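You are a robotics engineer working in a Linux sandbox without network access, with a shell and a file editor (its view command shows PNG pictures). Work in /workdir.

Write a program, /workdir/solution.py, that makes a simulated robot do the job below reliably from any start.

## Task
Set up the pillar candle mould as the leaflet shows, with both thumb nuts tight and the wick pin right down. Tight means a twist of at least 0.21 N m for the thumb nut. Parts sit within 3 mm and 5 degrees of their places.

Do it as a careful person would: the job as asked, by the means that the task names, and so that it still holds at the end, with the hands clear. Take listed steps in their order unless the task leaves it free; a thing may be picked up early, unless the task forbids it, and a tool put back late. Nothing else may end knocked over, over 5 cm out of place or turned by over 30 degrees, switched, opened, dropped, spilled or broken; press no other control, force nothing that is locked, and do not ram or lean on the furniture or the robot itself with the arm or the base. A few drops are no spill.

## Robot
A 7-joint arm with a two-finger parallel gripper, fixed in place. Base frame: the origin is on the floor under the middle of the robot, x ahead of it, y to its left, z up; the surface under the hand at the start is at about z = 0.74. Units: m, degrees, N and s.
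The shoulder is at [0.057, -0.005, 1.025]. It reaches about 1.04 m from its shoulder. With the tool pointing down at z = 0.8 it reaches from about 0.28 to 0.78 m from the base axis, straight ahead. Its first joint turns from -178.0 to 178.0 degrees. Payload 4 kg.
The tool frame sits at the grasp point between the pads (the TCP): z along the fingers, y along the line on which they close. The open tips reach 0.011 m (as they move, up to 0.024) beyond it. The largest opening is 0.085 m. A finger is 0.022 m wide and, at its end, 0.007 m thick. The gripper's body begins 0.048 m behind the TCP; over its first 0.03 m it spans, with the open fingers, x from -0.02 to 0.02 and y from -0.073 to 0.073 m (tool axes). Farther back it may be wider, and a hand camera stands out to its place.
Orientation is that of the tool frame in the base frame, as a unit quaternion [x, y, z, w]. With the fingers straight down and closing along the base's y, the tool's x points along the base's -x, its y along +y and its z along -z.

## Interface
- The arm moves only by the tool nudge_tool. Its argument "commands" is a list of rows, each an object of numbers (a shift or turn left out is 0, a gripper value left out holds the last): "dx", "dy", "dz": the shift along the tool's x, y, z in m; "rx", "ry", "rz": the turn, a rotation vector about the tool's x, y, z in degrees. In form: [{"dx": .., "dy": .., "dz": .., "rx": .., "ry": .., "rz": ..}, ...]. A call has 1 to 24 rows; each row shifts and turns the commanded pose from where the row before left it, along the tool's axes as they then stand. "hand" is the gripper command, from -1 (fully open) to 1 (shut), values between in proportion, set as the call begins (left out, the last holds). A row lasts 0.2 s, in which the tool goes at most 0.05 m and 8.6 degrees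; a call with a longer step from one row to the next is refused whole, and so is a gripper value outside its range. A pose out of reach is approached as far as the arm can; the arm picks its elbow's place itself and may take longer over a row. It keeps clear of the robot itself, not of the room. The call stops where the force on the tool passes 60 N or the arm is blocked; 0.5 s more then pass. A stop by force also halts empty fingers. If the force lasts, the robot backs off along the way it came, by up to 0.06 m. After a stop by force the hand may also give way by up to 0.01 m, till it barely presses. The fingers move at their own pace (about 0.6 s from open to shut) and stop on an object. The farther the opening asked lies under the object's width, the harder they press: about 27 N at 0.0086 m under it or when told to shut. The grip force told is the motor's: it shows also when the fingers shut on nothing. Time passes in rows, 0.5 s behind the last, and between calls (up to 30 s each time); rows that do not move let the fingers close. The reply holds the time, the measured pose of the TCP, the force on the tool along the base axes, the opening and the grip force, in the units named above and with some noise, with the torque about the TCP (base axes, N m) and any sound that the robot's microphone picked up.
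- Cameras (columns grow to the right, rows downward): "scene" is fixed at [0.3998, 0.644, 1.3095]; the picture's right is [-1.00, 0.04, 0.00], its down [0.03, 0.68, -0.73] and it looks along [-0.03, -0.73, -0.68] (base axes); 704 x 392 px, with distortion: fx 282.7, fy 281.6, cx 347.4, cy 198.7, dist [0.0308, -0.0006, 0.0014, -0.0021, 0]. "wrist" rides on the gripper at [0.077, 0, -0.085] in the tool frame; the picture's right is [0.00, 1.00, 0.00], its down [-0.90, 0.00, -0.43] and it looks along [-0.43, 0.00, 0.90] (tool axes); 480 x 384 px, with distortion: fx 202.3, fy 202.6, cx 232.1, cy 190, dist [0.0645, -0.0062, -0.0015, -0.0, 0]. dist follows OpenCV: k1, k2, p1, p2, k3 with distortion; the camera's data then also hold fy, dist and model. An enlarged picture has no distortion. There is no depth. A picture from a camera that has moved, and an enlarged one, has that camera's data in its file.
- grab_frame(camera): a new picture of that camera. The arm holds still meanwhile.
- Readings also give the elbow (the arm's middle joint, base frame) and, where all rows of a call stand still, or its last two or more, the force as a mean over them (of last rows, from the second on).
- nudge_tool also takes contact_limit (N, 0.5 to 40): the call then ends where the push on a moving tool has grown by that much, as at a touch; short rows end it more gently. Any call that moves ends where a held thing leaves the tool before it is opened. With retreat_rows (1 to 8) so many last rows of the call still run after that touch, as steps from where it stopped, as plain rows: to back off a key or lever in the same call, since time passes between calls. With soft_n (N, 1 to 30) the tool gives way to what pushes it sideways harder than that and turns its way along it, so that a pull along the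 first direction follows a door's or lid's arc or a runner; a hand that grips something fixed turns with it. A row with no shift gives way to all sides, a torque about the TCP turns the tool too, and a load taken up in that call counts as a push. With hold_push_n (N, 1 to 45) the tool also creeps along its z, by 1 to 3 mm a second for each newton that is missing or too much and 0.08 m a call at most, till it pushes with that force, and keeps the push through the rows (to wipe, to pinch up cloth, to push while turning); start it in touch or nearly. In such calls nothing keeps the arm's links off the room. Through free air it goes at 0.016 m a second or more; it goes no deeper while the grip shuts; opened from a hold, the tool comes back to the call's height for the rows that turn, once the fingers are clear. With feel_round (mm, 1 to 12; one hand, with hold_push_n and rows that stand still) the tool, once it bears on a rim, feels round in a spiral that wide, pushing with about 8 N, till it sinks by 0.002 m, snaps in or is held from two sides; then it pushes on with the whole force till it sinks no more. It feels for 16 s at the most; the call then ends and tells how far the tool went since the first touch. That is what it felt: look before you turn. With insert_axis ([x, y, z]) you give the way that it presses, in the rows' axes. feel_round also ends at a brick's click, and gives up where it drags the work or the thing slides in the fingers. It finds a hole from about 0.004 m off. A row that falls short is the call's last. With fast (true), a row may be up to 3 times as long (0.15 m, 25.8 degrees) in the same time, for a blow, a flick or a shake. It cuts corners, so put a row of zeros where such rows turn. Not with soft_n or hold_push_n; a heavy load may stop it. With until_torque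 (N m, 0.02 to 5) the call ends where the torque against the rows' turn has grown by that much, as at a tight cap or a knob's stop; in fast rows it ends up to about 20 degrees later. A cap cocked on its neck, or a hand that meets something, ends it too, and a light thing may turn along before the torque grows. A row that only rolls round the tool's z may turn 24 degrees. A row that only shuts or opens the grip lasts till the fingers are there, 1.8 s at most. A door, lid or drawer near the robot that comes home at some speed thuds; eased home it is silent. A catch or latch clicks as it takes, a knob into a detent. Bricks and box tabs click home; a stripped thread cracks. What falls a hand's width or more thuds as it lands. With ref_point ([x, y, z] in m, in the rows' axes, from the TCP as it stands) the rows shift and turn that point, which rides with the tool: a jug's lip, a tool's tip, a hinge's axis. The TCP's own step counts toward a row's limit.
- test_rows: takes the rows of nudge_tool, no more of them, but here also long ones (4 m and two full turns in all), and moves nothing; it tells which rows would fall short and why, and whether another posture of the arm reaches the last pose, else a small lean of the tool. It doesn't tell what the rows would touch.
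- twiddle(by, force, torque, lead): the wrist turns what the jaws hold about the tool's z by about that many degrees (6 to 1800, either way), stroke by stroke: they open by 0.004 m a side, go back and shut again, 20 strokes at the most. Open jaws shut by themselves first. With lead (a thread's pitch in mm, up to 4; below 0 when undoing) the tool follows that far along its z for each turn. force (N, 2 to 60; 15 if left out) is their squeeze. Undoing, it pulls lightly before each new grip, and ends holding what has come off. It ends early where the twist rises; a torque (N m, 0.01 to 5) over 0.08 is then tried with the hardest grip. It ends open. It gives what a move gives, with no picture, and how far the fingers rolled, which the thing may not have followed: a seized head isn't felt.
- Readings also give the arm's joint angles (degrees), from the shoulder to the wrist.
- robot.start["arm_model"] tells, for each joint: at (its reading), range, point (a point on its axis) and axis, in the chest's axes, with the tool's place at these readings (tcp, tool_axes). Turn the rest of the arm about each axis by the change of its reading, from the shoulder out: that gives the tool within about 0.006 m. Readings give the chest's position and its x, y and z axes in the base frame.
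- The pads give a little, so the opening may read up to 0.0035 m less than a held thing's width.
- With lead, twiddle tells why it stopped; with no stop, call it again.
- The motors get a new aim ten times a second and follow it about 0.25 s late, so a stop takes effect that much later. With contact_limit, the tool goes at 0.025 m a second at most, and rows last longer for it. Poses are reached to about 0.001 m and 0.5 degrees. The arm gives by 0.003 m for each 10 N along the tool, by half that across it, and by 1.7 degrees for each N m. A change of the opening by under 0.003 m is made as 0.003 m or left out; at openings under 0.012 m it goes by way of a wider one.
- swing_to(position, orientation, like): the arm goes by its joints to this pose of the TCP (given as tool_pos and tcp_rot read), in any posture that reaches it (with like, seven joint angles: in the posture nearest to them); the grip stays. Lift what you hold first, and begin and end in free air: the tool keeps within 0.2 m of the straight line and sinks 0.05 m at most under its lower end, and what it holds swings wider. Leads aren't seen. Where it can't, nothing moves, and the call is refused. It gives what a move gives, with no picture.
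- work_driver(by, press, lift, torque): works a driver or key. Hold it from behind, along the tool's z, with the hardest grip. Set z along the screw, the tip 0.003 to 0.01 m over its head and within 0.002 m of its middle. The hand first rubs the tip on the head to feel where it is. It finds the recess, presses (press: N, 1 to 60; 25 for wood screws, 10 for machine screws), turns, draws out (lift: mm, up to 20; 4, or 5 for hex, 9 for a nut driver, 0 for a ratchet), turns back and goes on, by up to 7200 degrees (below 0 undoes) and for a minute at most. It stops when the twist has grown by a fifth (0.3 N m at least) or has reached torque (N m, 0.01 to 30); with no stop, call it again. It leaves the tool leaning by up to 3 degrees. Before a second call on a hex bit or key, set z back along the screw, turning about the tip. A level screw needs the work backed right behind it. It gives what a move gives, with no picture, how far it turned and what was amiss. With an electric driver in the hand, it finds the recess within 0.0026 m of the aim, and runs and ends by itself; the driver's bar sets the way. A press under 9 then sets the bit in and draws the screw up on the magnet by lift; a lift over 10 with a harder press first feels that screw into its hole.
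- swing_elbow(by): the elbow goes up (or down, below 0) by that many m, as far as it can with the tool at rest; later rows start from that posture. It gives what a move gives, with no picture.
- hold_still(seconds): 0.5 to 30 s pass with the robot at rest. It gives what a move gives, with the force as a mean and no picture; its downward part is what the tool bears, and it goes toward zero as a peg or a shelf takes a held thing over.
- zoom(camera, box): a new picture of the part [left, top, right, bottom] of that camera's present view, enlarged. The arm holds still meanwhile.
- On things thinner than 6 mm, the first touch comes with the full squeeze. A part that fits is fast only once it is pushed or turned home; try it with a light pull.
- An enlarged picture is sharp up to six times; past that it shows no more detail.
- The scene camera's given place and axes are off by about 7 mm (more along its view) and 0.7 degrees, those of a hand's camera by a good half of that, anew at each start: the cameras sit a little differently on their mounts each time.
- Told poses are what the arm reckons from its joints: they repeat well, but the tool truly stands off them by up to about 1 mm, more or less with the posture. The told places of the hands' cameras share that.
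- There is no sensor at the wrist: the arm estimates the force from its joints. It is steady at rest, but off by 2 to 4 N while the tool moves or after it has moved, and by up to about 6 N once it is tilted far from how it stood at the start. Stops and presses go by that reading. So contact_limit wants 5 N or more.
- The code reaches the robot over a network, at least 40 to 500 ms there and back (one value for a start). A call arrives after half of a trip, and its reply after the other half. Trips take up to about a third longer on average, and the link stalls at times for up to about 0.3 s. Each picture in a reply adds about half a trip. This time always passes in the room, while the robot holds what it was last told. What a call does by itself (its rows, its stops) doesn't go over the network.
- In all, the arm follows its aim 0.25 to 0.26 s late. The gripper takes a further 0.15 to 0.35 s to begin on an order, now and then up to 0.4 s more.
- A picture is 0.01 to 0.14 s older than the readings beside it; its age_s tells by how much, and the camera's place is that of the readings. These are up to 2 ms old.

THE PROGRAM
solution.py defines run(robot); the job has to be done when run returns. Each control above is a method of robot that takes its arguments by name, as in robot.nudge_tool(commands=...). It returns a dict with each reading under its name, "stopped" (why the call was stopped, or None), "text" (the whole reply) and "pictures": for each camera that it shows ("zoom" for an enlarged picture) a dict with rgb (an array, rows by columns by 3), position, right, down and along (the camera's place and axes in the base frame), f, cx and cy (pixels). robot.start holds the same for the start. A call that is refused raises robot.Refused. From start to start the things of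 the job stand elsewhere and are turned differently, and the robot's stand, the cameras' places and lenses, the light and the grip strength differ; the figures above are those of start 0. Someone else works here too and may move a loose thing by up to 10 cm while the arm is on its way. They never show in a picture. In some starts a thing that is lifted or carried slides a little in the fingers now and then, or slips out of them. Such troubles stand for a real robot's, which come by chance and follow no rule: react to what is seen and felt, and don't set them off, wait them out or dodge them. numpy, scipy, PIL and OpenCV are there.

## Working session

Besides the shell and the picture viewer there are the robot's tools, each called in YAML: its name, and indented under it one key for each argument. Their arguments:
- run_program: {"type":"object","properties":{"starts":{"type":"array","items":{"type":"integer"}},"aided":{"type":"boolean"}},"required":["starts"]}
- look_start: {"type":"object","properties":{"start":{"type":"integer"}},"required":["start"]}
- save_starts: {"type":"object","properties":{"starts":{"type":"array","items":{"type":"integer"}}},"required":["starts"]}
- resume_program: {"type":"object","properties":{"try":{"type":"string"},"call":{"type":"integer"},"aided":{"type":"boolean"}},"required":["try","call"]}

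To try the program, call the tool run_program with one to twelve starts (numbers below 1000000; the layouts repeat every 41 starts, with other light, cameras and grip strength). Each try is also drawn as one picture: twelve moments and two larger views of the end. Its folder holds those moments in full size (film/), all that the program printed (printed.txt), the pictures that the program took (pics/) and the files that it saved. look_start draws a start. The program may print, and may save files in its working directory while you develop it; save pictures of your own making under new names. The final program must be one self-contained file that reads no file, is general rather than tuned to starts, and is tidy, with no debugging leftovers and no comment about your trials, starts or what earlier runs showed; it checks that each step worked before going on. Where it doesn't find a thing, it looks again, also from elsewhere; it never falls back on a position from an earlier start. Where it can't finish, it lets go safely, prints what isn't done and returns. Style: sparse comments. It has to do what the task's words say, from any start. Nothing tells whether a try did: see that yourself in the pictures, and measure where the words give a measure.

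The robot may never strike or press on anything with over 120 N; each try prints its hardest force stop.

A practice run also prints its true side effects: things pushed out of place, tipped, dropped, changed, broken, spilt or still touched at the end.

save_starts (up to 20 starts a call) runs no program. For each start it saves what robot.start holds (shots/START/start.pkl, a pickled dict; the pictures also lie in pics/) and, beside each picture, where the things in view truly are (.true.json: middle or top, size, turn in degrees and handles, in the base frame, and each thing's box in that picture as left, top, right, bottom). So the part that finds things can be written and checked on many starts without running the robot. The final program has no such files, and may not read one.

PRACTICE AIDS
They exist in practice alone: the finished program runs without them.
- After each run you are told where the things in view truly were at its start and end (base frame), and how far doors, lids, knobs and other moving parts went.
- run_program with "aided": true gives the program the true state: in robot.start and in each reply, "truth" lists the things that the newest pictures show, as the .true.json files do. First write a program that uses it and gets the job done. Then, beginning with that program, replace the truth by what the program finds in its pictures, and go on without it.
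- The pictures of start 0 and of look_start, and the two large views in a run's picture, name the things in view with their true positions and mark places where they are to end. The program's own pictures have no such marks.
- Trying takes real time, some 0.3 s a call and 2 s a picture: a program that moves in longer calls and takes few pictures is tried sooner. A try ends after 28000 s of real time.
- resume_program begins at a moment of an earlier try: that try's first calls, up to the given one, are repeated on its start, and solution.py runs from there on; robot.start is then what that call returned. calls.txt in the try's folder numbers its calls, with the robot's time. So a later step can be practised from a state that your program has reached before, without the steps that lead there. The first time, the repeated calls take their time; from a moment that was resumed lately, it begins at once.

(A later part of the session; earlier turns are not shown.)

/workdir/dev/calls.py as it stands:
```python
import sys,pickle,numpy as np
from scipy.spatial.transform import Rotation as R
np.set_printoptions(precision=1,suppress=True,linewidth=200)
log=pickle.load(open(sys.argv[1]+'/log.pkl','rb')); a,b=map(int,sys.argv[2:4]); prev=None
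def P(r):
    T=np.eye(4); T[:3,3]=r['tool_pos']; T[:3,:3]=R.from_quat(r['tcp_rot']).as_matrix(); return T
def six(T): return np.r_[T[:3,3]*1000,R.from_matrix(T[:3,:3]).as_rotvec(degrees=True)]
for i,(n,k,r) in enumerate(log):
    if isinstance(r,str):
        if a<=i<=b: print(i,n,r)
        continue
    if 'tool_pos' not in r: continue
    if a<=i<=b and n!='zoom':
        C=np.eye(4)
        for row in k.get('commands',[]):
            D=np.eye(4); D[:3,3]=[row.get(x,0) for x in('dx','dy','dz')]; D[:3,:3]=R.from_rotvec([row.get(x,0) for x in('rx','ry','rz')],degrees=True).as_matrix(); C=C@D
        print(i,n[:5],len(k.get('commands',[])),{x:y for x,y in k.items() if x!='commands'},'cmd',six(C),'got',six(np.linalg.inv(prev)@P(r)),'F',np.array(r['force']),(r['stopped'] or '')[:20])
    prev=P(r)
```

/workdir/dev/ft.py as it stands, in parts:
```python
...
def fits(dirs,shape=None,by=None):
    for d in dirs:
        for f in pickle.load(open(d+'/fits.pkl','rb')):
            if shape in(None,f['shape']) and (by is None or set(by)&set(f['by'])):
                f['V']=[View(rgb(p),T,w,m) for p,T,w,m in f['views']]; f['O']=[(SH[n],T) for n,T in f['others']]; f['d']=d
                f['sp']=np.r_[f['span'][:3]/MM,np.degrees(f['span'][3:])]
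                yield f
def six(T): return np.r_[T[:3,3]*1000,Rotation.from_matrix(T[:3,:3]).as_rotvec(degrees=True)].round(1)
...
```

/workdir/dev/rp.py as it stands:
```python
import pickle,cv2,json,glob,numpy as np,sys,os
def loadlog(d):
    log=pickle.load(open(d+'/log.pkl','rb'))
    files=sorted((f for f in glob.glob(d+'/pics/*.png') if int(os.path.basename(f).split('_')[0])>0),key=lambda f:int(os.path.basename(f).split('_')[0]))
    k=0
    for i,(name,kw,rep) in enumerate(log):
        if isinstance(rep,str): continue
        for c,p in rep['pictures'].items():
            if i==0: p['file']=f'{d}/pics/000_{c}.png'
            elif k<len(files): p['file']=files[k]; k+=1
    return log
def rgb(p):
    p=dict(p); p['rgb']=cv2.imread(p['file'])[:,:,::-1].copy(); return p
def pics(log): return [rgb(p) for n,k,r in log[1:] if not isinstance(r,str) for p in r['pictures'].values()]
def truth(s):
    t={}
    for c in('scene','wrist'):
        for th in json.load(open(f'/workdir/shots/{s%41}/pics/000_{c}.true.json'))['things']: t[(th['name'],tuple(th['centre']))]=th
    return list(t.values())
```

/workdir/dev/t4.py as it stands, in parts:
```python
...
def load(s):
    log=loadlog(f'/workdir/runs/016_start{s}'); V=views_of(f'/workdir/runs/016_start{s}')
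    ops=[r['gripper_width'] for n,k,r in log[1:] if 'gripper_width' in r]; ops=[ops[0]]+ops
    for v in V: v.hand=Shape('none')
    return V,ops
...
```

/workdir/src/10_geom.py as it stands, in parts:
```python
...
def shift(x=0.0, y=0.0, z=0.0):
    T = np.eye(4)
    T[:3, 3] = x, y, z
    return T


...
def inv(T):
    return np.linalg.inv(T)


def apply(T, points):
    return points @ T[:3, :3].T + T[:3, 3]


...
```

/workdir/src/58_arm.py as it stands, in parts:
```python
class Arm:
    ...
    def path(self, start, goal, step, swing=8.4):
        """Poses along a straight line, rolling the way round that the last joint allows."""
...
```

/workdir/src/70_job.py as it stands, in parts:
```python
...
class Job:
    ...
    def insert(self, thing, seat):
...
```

View /workdir/dev/v.png

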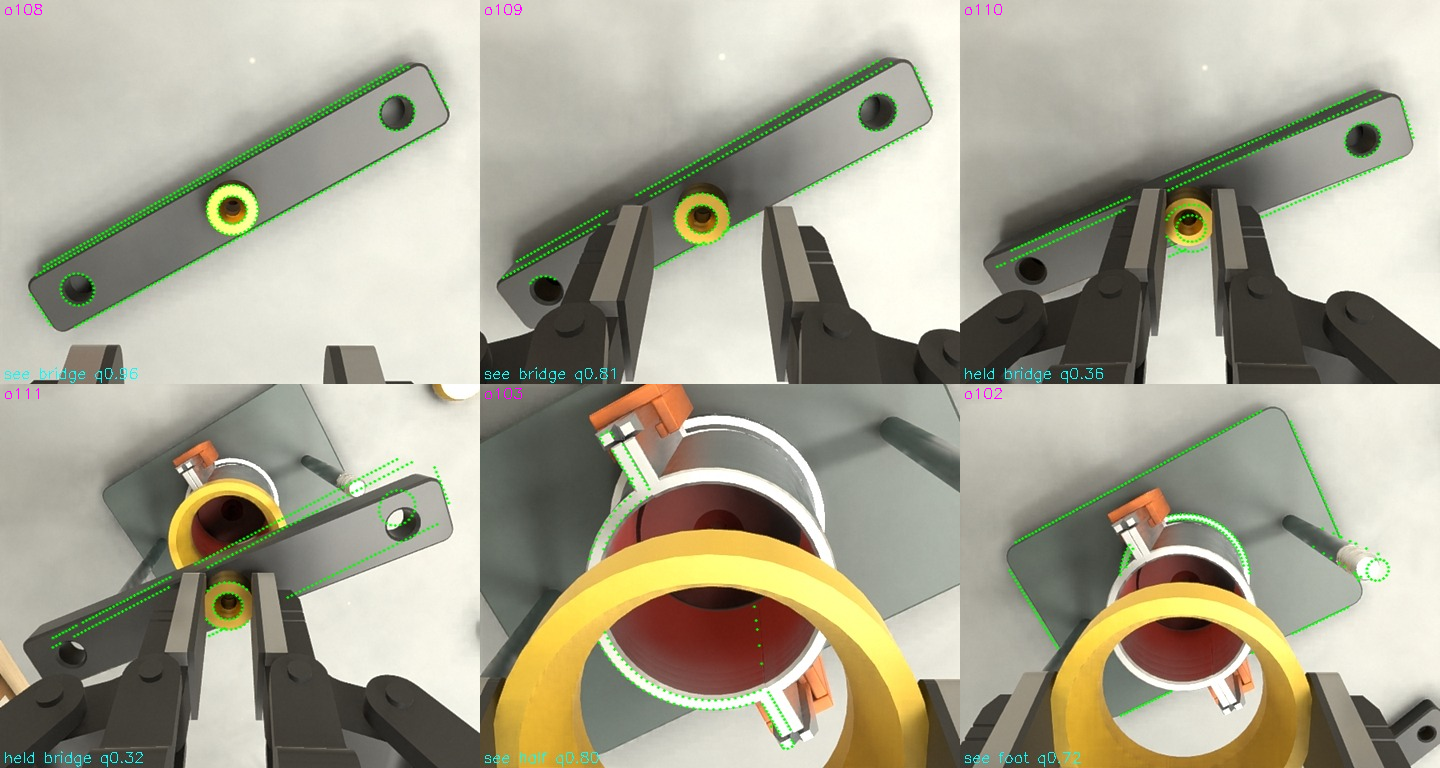

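View /workdir/runs/017_start3/film.png

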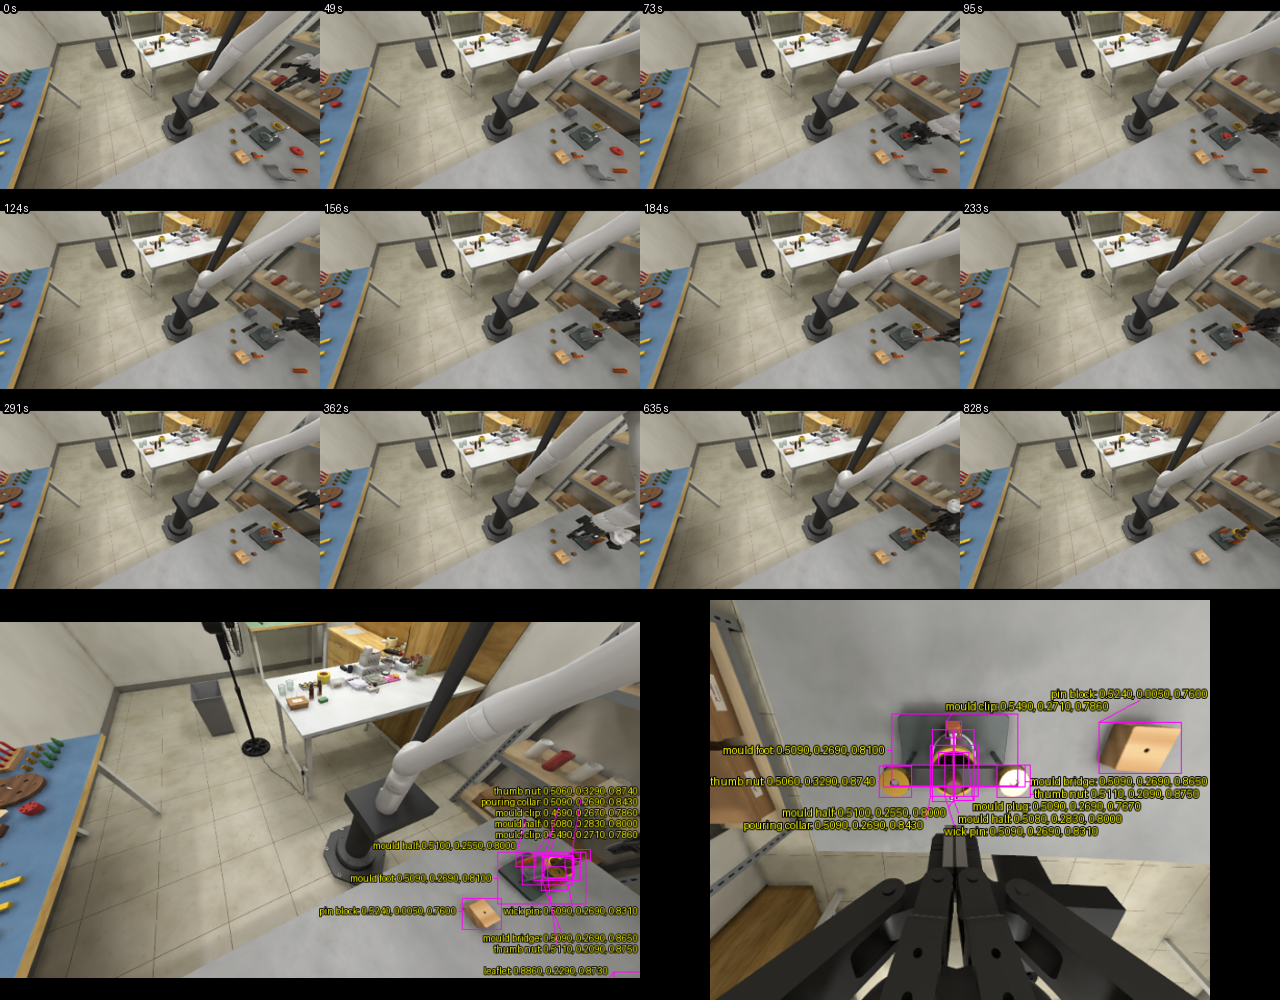

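```bash
cd /workdir && for s in 3 5; do n=$(grep "slipped" runs/017_start$s/notes.txt | head -1 | cut -d' ' -f1 | tr -d '#'); python3 dev/calls.py runs/017_start$s $((n-1)) $n; grep -A14 slipped runs/017_start$s/notes.txt | cut -c1-150; done; grep -h "held" runs/017_*/notes.txt | awk '{q=substr($5,2)+0; n[$4]++; s[$4]+=q; if(!($4 in m)||q<m[$4])m[$4]=q} END{for(k in n)print k,n[k],s[k]/n[k],m[k]}'; grep -h " see " runs/017_*/notes.txt | awk '{q=substr($5,2)+0; n[$4]++; s[$4]+=q; if(q<0.62)l[$4]++} END{for(k in n)print k,n[k],s[k]/n[k],l[k]}'
```

```text
210 nudge 2 {} cmd [  0.   0. -10.   0.   0.   0.] got [ -0.1   0.4 -10.    0.    0.   -0. ] F [-0.4 -0.3 -2.3] 
211 nudge 16 {} cmd [  14.9  163.7 -148.    -0.1   -0.1   59.8] got [   3.6   35.7 -148.2    0.3   -0.1   13.4] F [ 0.7 -0.2 -1.6] stopped in row 10: t
#211 SETBACK the collar slipped out of the fingers
#211 == checkpoint
#213 o68 see collar q0.08 n223 d <-6.0 4.4 0.0|0.0 0.0 0.0> err[10.3 -24.2 159.0] tilt=0 foot_top_z=[0.74, 0.761]
#213 o69 freer collar q0.07 n223 d <-4.9 5.7 -0.1|0.0 0.0 0.0> err[11.4 -22.8 158.9] tilt=0 foot_top_z=[0.74, 0.761]
#222 match collar 0.764 0.822 <487.3 430.6 740.0|0.0 0.0 0.0>
#222 == checkpoint
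#222 plan collar 3.73
#225 o70 see collar q0.91 n276 d <-0.2 0.3 0.0|0.0 0.0 0.0> err[0.1 0.9 0.5] tilt=0 foot_top_z=[0.74, 0.761]
#227 o71 see collar q0.66 n281 d <0.4 -0.0 0.0|0.0 0.0 0.0> err[0.5 0.9 0.5] tilt=0 foot_top_z=[0.74, 0.761]
#229 down [0.1 -0.5 0.8]mm [0.8 -0.6 -1.0]
#230 grip 0.0568 [1.1 -0.6 -0.6]
#231 o72 held collar q0.83 n242 d <-0.0 -0.5 0.0|0.0 0.0 2.1> err[0.5 -0.4 0.5] tilt=0 foot_top_z=[0.74, 0.761]
#232 == checkpoint
#234 o73 held collar q0.56 n237 d <-0.0 -0.3 -0.7|0.1 1.0 -0.1> err[0.8 -0.9 -1.3] tilt=0 foot_top_z=[0.898, 0.919]
#234 o74 held collar q0.81 n244 d <-1.4 -0.0 1.0|-0.1 -0.3 -0.0> err[-0.8 -0.6 0.4] tilt=0 foot_top_z=[0.898, 0.919]
246 nudge 2 {} cmd [  0.   0. -10.   0.   0.   0.] got [ 0.6 -0.4 -9.7  0.   0.  -0.1] F [ 0.  -0.6 -3.6] 
247 nudge 21 {} cmd [   7.  -135.9 -148.3   -0.1    0.2  -93.1] got [ -0.5   0.5 -60.1   0.   -0.    0.1] F [ 0.3 -0.1 -1.3] stopped in row 4: th
#247 SETBACK the nut slipped out of the fingers
#247 == checkpoint
#249 o88 see nut q0.12 n122 d <4.6 4.6 -0.0|-0.0 0.0 0.0> err[3.1 4.1 70.3] tilt=0 foot_top_z=[0.74, 0.757]
#249 o89 freer nut q0.08 n122 d <6.5 0.5 -0.1|-0.0 0.0 0.0> err[5.0 0.0 70.2] tilt=0 foot_top_z=[0.74, 0.757]
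#258 match nut 0.939 0.931 <470.5 31.1 740.0|0.0 0.0 0.0>
#258 match nut 0.131 0 <475.8 -179.5 740.0|0.0 0.0 0.0>
#258 == checkpoint
#258 plan nut 0
#261 o90 see nut q1.00 n122 d <-0.0 0.0 0.0|0.0 0.0 0.0> err[-0.6 0.2 0.5] tilt=0 foot_top_z=[0.74, 0.757]
#263 o91 see nut q0.98 n121 d <0.2 -0.2 0.0|0.0 0.0 0.0> err[-0.4 -0.0 0.5] tilt=0 foot_top_z=[0.74, 0.757]
#265 down [-0.0 -0.3 0.8]mm [0.6 -0.5 -2.6]
#266 grip 0.0283 [0.7 -0.2 -2.5]
#267 o92 held nut q0.96 n96 d <0.2 0.1 0.0|0.0 0.0 0.1> err[-0.1 0.1 0.5] tilt=0 foot_top_z=[0.74, 0.757]
#268 == checkpoint
#270 o93 held nut q0.99 n96 d <-0.0 0.6 -0.5|-0.0 0.1 0.0> err[0.4 0.2 0.3] tilt=0 foot_top_z=[0.898, 0.915]
clip 96 0.700313 0.54
nut 71 0.914366 0.23
half 80 0.793125 0.55
in 1 0 0
pin 35 0.752286 0.44
bridge 176 0.41733 0.28
plug 40 0.79125 0.27
collar 41 0.816341 0.54
clip 69 0.761304 3
nut 109 0.909817 1
half 126 0.830556 2
foot 126 0.857778 
pin 21 0.792381 
bridge 30 0.858333 
plug 27 0.822963 3
collar 27 0.756667 5
```

```bash
cd /workdir && python3 - <<'EOF'
import sys; sys.path.insert(0,'dev')
from ft import *
np.set_printoptions(precision=2,suppress=True,linewidth=170)
log=pickle.load(open('runs/017_start8/log.pkl','rb'))
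def P(r):
    T=shift(*r['tool_pos']); T[:3,:3]=Rotation.from_quat(r['tcp_rot']).as_matrix(); return T
def C(p):
    T=shift(*p['position']); u,_,vt=np.linalg.svd(np.array([p['right'],p['down'],p['along']]).T); T[:3,:3]=u@vt; return T
cam=inv(P(log[0][2]))@C(log[0][2]['pictures']['wrist']); print(six(cam))
E=[]
for i,(n,k,r) in enumerate(log[:320]):
    if n!='zoom': T=P(r); continue
    if i<5: print(r.keys(), r['pictures']['zoom'])
    e=six(inv(T)@C(r['pictures']['zoom'])@inv(cam)); E.append(e)
    if 290<i<305: print(i,e)
E=np.array(E); print(E.mean(0),E.std(0),abs(E).max(0))
EOF
```

```text
[ 76.9  -0.5 -83.7 -20.2 -20.1  88.3]
dict_keys(['stopped', 'text', '3.11 times; it has an f, cx and cy of its own', 'truth', 'pictures']) {'position': array([0.54, 0.38, 1.1 ]), 'right': array([-0.87, -0.5 , -0.  ]), 'down': array([-0.45,  0.78,  0.43]), 'along': array([-0.21,  0.37, -0.9 ]), 'f': 629.0, 'cx': 535.7, 'cy': -51.4, 'age_s': 0.041}
dict_keys(['stopped', 'text', '3.11 times; it has an f, cx and cy of its own', 'truth', 'pictures']) {'position': array([0.54, 0.38, 1.1 ]), 'right': array([-0.87, -0.5 , -0.  ]), 'down': array([-0.45,  0.78,  0.43]), 'along': array([-0.21,  0.37, -0.9 ]), 'f': 629.0, 'cx': -61.1, 'cy': -51.4, 'age_s': 0.034}
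291 [ 0.2  1.1  0.2  0.   0.3 -0.1]
295 [-0.   0.8  0.1  0.1  0.4  0. ]
298 [0.4 1.8 0.7 0.1 0.4 0. ]
299 [ 0.5  1.6 -0.2  0.2  0.4 -0. ]
300 [ 0.4  1.6 -0.1  0.2  0.4 -0. ]
302 [0.5 0.9 0.4 0.1 0.3 0. ]
[ 0.33  0.86  0.25  0.07  0.31 -0.01] [0.4  0.4  0.35 0.12 0.1  0.09] [1.4 1.8 1.5 0.3 0.5 0.5]
```

```bash
cd /workdir && python3 - <<'EOF'
import sys; sys.path.insert(0,'dev')
from ft import *
np.set_printoptions(precision=2,suppress=True,linewidth=170)
def P(r):
    T=shift(*r['tool_pos']); T[:3,:3]=Rotation.from_quat(r['tcp_rot']).as_matrix(); return T
def C(p):
    T=shift(*p['position']); u,_,vt=np.linalg.svd(np.array([p['right'],p['down'],p['along']]).T); T[:3,:3]=u@vt; return T
for s in (8,3,9):
  log=pickle.load(open(f'runs/017_start{s}/log.pkl','rb'))
  cam=inv(P(log[0][2]))@C(log[0][2]['pictures']['wrist']); print(s,six(cam),log[0][2]['tool_pos'],log[0][2]['tcp_rot'])
  E={}; D=[]; last=None
  for i,(n,k,r) in enumerate(log[:320]):
    if n!='zoom':
        T=P(r); kind='grip' if 'hand' in k else n[:5]; last=None; continue
    c=C(r['pictures']['zoom']); e=six(inv(T)@c@inv(cam)); E.setdefault(kind,[]).append(e)
    if last is not None: D.append(e-last)
    last=e
  for k,e in E.items(): e=np.array(e); print('  ',k,len(e),e.mean(0),e.std(0))
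  print('   repeat',np.std(D,0))
  print([repr(x) for x in r['pictures']['zoom']['position']] if n=='zoom' else '')
EOF
```

```text
8 [ 76.9  -0.5 -83.7 -20.2 -20.1  88.3] [0.5078, -0.1936, 1.013] [0.0, 1.0, 0.0, 0.0]
   grip 9 [ 0.24  0.69  0.19  0.04  0.29 -0.04] [0.37 0.2  0.23 0.1  0.11 0.05]
   nudge 92 [ 0.34  0.88  0.25  0.08  0.31 -0.01] [0.4  0.41 0.35 0.13 0.09 0.1 ]
   repeat [0.23 0.16 0.32 0.04 0.05 0.12]
['np.float64(0.7675)', 'np.float64(0.1696)', 'np.float64(1.034)']
3 [ 76.5   0.4 -83.8 -20.  -20.   88.4] [0.3144, 0.3353, 1.0375] [0.001, 1.0, 0.0, 0.0]
   grip 12 [ 0.63 -0.8   0.01  0.02 -0.02  0.03] [0.32 0.51 0.11 0.06 0.06 0.05]
   nudge 91 [ 0.55 -0.76 -0.03  0.02 -0.03  0.05] [0.42 0.53 0.27 0.06 0.06 0.06]
   twidd 7 [-0.1  -0.59 -0.1   0.01 -0.07  0.07] [0.27 0.46 0.17 0.03 0.05 0.05]
   repeat [0.27 0.18 0.3  0.05 0.04 0.05]

9 [ 76.6   0.3 -83.9 -20.  -20.   88.3] [0.2208, 0.305, 1.1204] [0.001, 1.0, 0.0, 0.0]
   grip 12 [ 0.63 -0.57  0.18 -0.05  0.1   0.07] [0.26 0.51 0.18 0.08 0.06 0.05]
   nudge 86 [ 0.68 -0.25  0.16 -0.05  0.07  0.03] [0.48 0.51 0.25 0.08 0.11 0.08]
   twidd 8 [ 0.3  -0.48  0.13 -0.01  0.01  0.04] [0.42 0.49 0.11 0.08 0.08 0.05]
   repeat [0.24 0.15 0.22 0.05 0.07 0.07]
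```

```bash
cd /workdir && cat > dev/t7.py <<'EOF'
import sys; sys.path.insert(0,'dev')
from ft import *
np.set_printoptions(precision=2,suppress=True,linewidth=170)
def P(r):
    T=shift(*r['tool_pos']); T[:3,:3]=Rotation.from_quat(r['tcp_rot']).as_matrix(); return T
def C(p):
    T=shift(*p['position']); u,_,vt=np.linalg.svd(np.array([p['right'],p['down'],p['along']]).T); T[:3,:3]=u@vt; return T
def sx(T): return np.r_[T[:3,3]*1000,Rotation.from_matrix(T[:3,:3]).as_rotvec(degrees=True)]
for s in (8,3,9,5):
  log=pickle.load(open(f'runs/017_start{s}/log.pkl','rb'))
  cam=inv(P(log[0][2]))@C(log[0][2]['pictures']['wrist'])
  E=[];Rs=[];J=[];E2=[]
  for i,(n,k,r) in enumerate(log[:320]):
    if n!='zoom':
        T=P(r); q=r['joint angles']; continue
    c=C(r['pictures']['zoom']); E.append(sx(inv(T)@c@inv(cam))); Rs.append(T[:3,:3]); J.append(np.radians(q)); E2.append(apply(inv(T),c[:3,3])*1000)
  E=np.array(E); Rs=np.array(Rs); J=np.array(J); E2=np.array(E2)
  A=np.concatenate([np.tile(np.eye(3),(len(E),1,1)),Rs.transpose(0,2,1)],2).reshape(-1,6)
  print(s,'std',E.std(0),E2.std(0))
  for y in(E[:,:3],E[:,3:],E2):
    x=np.linalg.lstsq(np.vstack([A,np.c_[np.zeros((3,3)),np.eye(3)*.3]]),np.r_[y.ravel(),0,0,0],rcond=None)[0]; print('   ',x,(y-(A@x).reshape(-1,3)).std(0))
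  B=np.c_[np.ones(len(J)),np.sin(J),np.cos(J)]
  print('    joints',(E-B@np.linalg.lstsq(B,E,rcond=None)[0]).std(0))
EOF
python3 dev/t7.py
```

```text
8 std [0.4  0.4  0.35 0.13 0.09 0.09] [0.39 0.46 0.38]
    [ 0.26  0.51 -0.82  0.19 -0.55 -1.07] [0.24 0.27 0.35]
    [ 0.04  0.21  0.14  0.02 -0.14  0.15] [0.07 0.08 0.09]
    [ 76.85   0.05 -84.87  -0.02  -0.6   -1.01] [0.24 0.31 0.38]
    joints [0.23 0.25 0.31 0.06 0.06 0.08]
3 std [0.43 0.52 0.26 0.05 0.06 0.06] [0.43 0.53 0.28]
    [ 0.26 -0.58 -0.03  0.46  0.5  -0.  ] [0.23 0.23 0.26]
    [ 0.02 -0.05  0.05  0.01 -0.02  0.  ] [0.04 0.05 0.06]
    [ 76.82  -0.06 -83.63   0.44   0.48   0.15] [0.25 0.26 0.28]
    joints [0.24 0.22 0.24 0.04 0.05 0.05]
9 std [0.46 0.52 0.23 0.07 0.09 0.07] [0.44 0.51 0.27]
    [ 0.37 -0.35 -0.48  0.48  0.43 -0.63] [0.31 0.24 0.23]
    [-0.02  0.06  0.01 -0.02 -0.07 -0.02] [0.05 0.08 0.07]
    [ 76.88   0.01 -84.36   0.39   0.45  -0.52] [0.3  0.28 0.27]
    joints [0.27 0.23 0.21 0.05 0.07 0.06]
5 std [0.34 0.42 0.35 0.08 0.08 0.08] [0.35 0.46 0.38]
    [ 0.17 -0.24 -0.21  0.05  0.45 -0.11] [0.25 0.25 0.35]
    [-0.02  0.03 -0.15  0.   -0.05 -0.1 ] [0.07 0.08 0.08]
    [ 76.86  -0.05 -83.86  -0.01   0.45   0.15] [0.27 0.31 0.38]
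    joints [0.24 0.25 0.31 0.07 0.07 0.07]
```

```bash
cd /workdir && (time python3 dev/replay.py runs/017_start3 runs/017_start9) 2>&1 | tail -6 & cd /workdir && python3 dev/replay.py runs/017_start7 runs/017_start8 | tail -4; wait
```

```text
runs/017_start3 125 355 356
runs/017_start9 114 288 289

real	1m55.554s
user	1m54.002s
sys	0m0.847s
runs/017_start7 118 306 307
ended Setback('the bridge has turned in the fingers')
runs/017_start8 250 457 458
```

```bash
cd /workdir && cat > dev/t8.py <<'EOF'
import sys; sys.path.insert(0,'dev')
from ft import *
np.set_printoptions(precision=2,suppress=True,linewidth=170)
def C(p):
    T=shift(*p['position']); u,_,vt=np.linalg.svd(np.array([p['right'],p['down'],p['along']]).T); T[:3,:3]=u@vt; return T
def P(r):
    T=shift(*r['tool_pos']); T[:3,:3]=Rotation.from_quat(r['tcp_rot']).as_matrix(); return T
for s in (3,9,7,8):
    d=f'runs/017_start{s}'; log=loadlog(d); tool=P(log[2][2]); cam=inv(tool)@C(log[3][2]['pictures']['zoom'])
    F=pickle.load(open(d+'/fits.pkl','rb')); out={}
    for f in F:
        if f['q']<0.6 or f['call']>330: continue
        p,T,w,m=f['views'][0]
        # pose under the rigid camera
        told=T@m@inv(T)@C(p); rigid=T@m@cam; pose2=rigid@inv(told)@f['pose']
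        if 'fit_held' in f['by']:
            if 'pick' in f['by']: key=('held',f['shape'],f['call'])
            out.setdefault(key,[]).append([np.r_[(inv(T)@X)[:3,3]*1000] for X in(f['pose'],pose2)])
        elif f['shape']=='foot' and f['call']>60:
            out.setdefault(('foot',),[]).append([X[:3,3]*1000 for X in(f['pose'],pose2)])
    a=np.array(out[('foot',)]); print(s,'foot',a.mean(0)[:,:2].ravel(),'std told',a[:,0].std(0),'rigid',a[:,1].std(0),[t['centre'] for t in log[-1][2].get('truth',[]) if 'foot' in t['name']])
    H=np.vstack([np.array(v)-np.array(v).mean(0) for k,v in out.items() if k[0]=='held' and len(v)>2]); print('   held told',H[:,0].std(0),'rigid',H[:,1].std(0))
EOF
python3 dev/t8.py
```

```text
Traceback (most recent call last):
  File "/workdir/dev/t8.py", line 18, in <module>
    out.setdefault(key,[]).append([np.r_[(inv(T)@X)[:3,3]*1000] for X in(f['pose'],pose2)])
                   ^^^
NameError: name 'key' is not defined
```

```bash
cd /workdir && sed -i "s/if 'fit_held' in f\['by'\]:/if f['by'][0]=='fit_held':/; s/if 'pick' in f\['by'\]: key=/if 'pick' in f['by'] or 'key' not in dir(): key=/" dev/t8.py && python3 - <<'EOF'
import pickle,collections
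F=pickle.load(open('/workdir/runs/017_start3/fits.pkl','rb')); print(collections.Counter(tuple(f['by']) for f in F))
EOF
```

```text
Counter({('<genexpr>', 'measure_hold', 'insert'): 44, ('measure', 'glance', 'reach_for'): 24, ('pick', 'fetch', 'follow_leaflet'): 11, ('measure', 'measure_work', 'insert'): 11, ('measure_work', 'insert', 'fit_held'): 9, ('measure', 'inspect', 'check_seat'): 8, ('measure', 'twiddle', 'run_down'): 6, ('measure', 'view_work', 'square'): 4, ('measure', 'inspect', 'misfit'): 4, ('find_lost', 'next_step', 'assemble'): 2, ('measure', 'twiddle', 'tighten'): 2})
```

```bash
cd /workdir && sed -i "s/if f\['by'\]\[0\]=='fit_held':/if f['by'][0] in('pick','<genexpr>'):/" dev/t8.py && python3 dev/t8.py
```

```text
3 foot [508.55 269.22 508.1  268.49] std told [0.3  0.53 0.  ] rigid [0.26 0.34 0.3 ] [[0.509, 0.269, 0.81]]
   held told [0.54 0.38 1.79] rigid [0.48 0.13 1.81]
9 foot [538.76 218.96 538.49 218.96] std told [0.57 0.61 0.  ] rigid [0.3  0.58 0.24] [[0.538, 0.218, 0.81]]
   held told [0.35 0.42 0.71] rigid [0.35 0.11 0.73]
7 foot [602.88 142.91 603.04 143.16] std told [0.42 0.39 0.  ] rigid [0.46 0.55 0.2 ] [[0.603, 0.142, 0.81]]
   held told [0.3  0.32 0.47] rigid [0.33 0.17 0.45]
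8 foot [717.63 197.19 717.55 197.71] std told [0.42 0.5  0.01] rigid [0.29 0.44 0.42] [[0.717, 0.198, 0.81]]
   held told [ 5.26 12.26  4.49] rigid [ 5.28 12.2   4.55]
```

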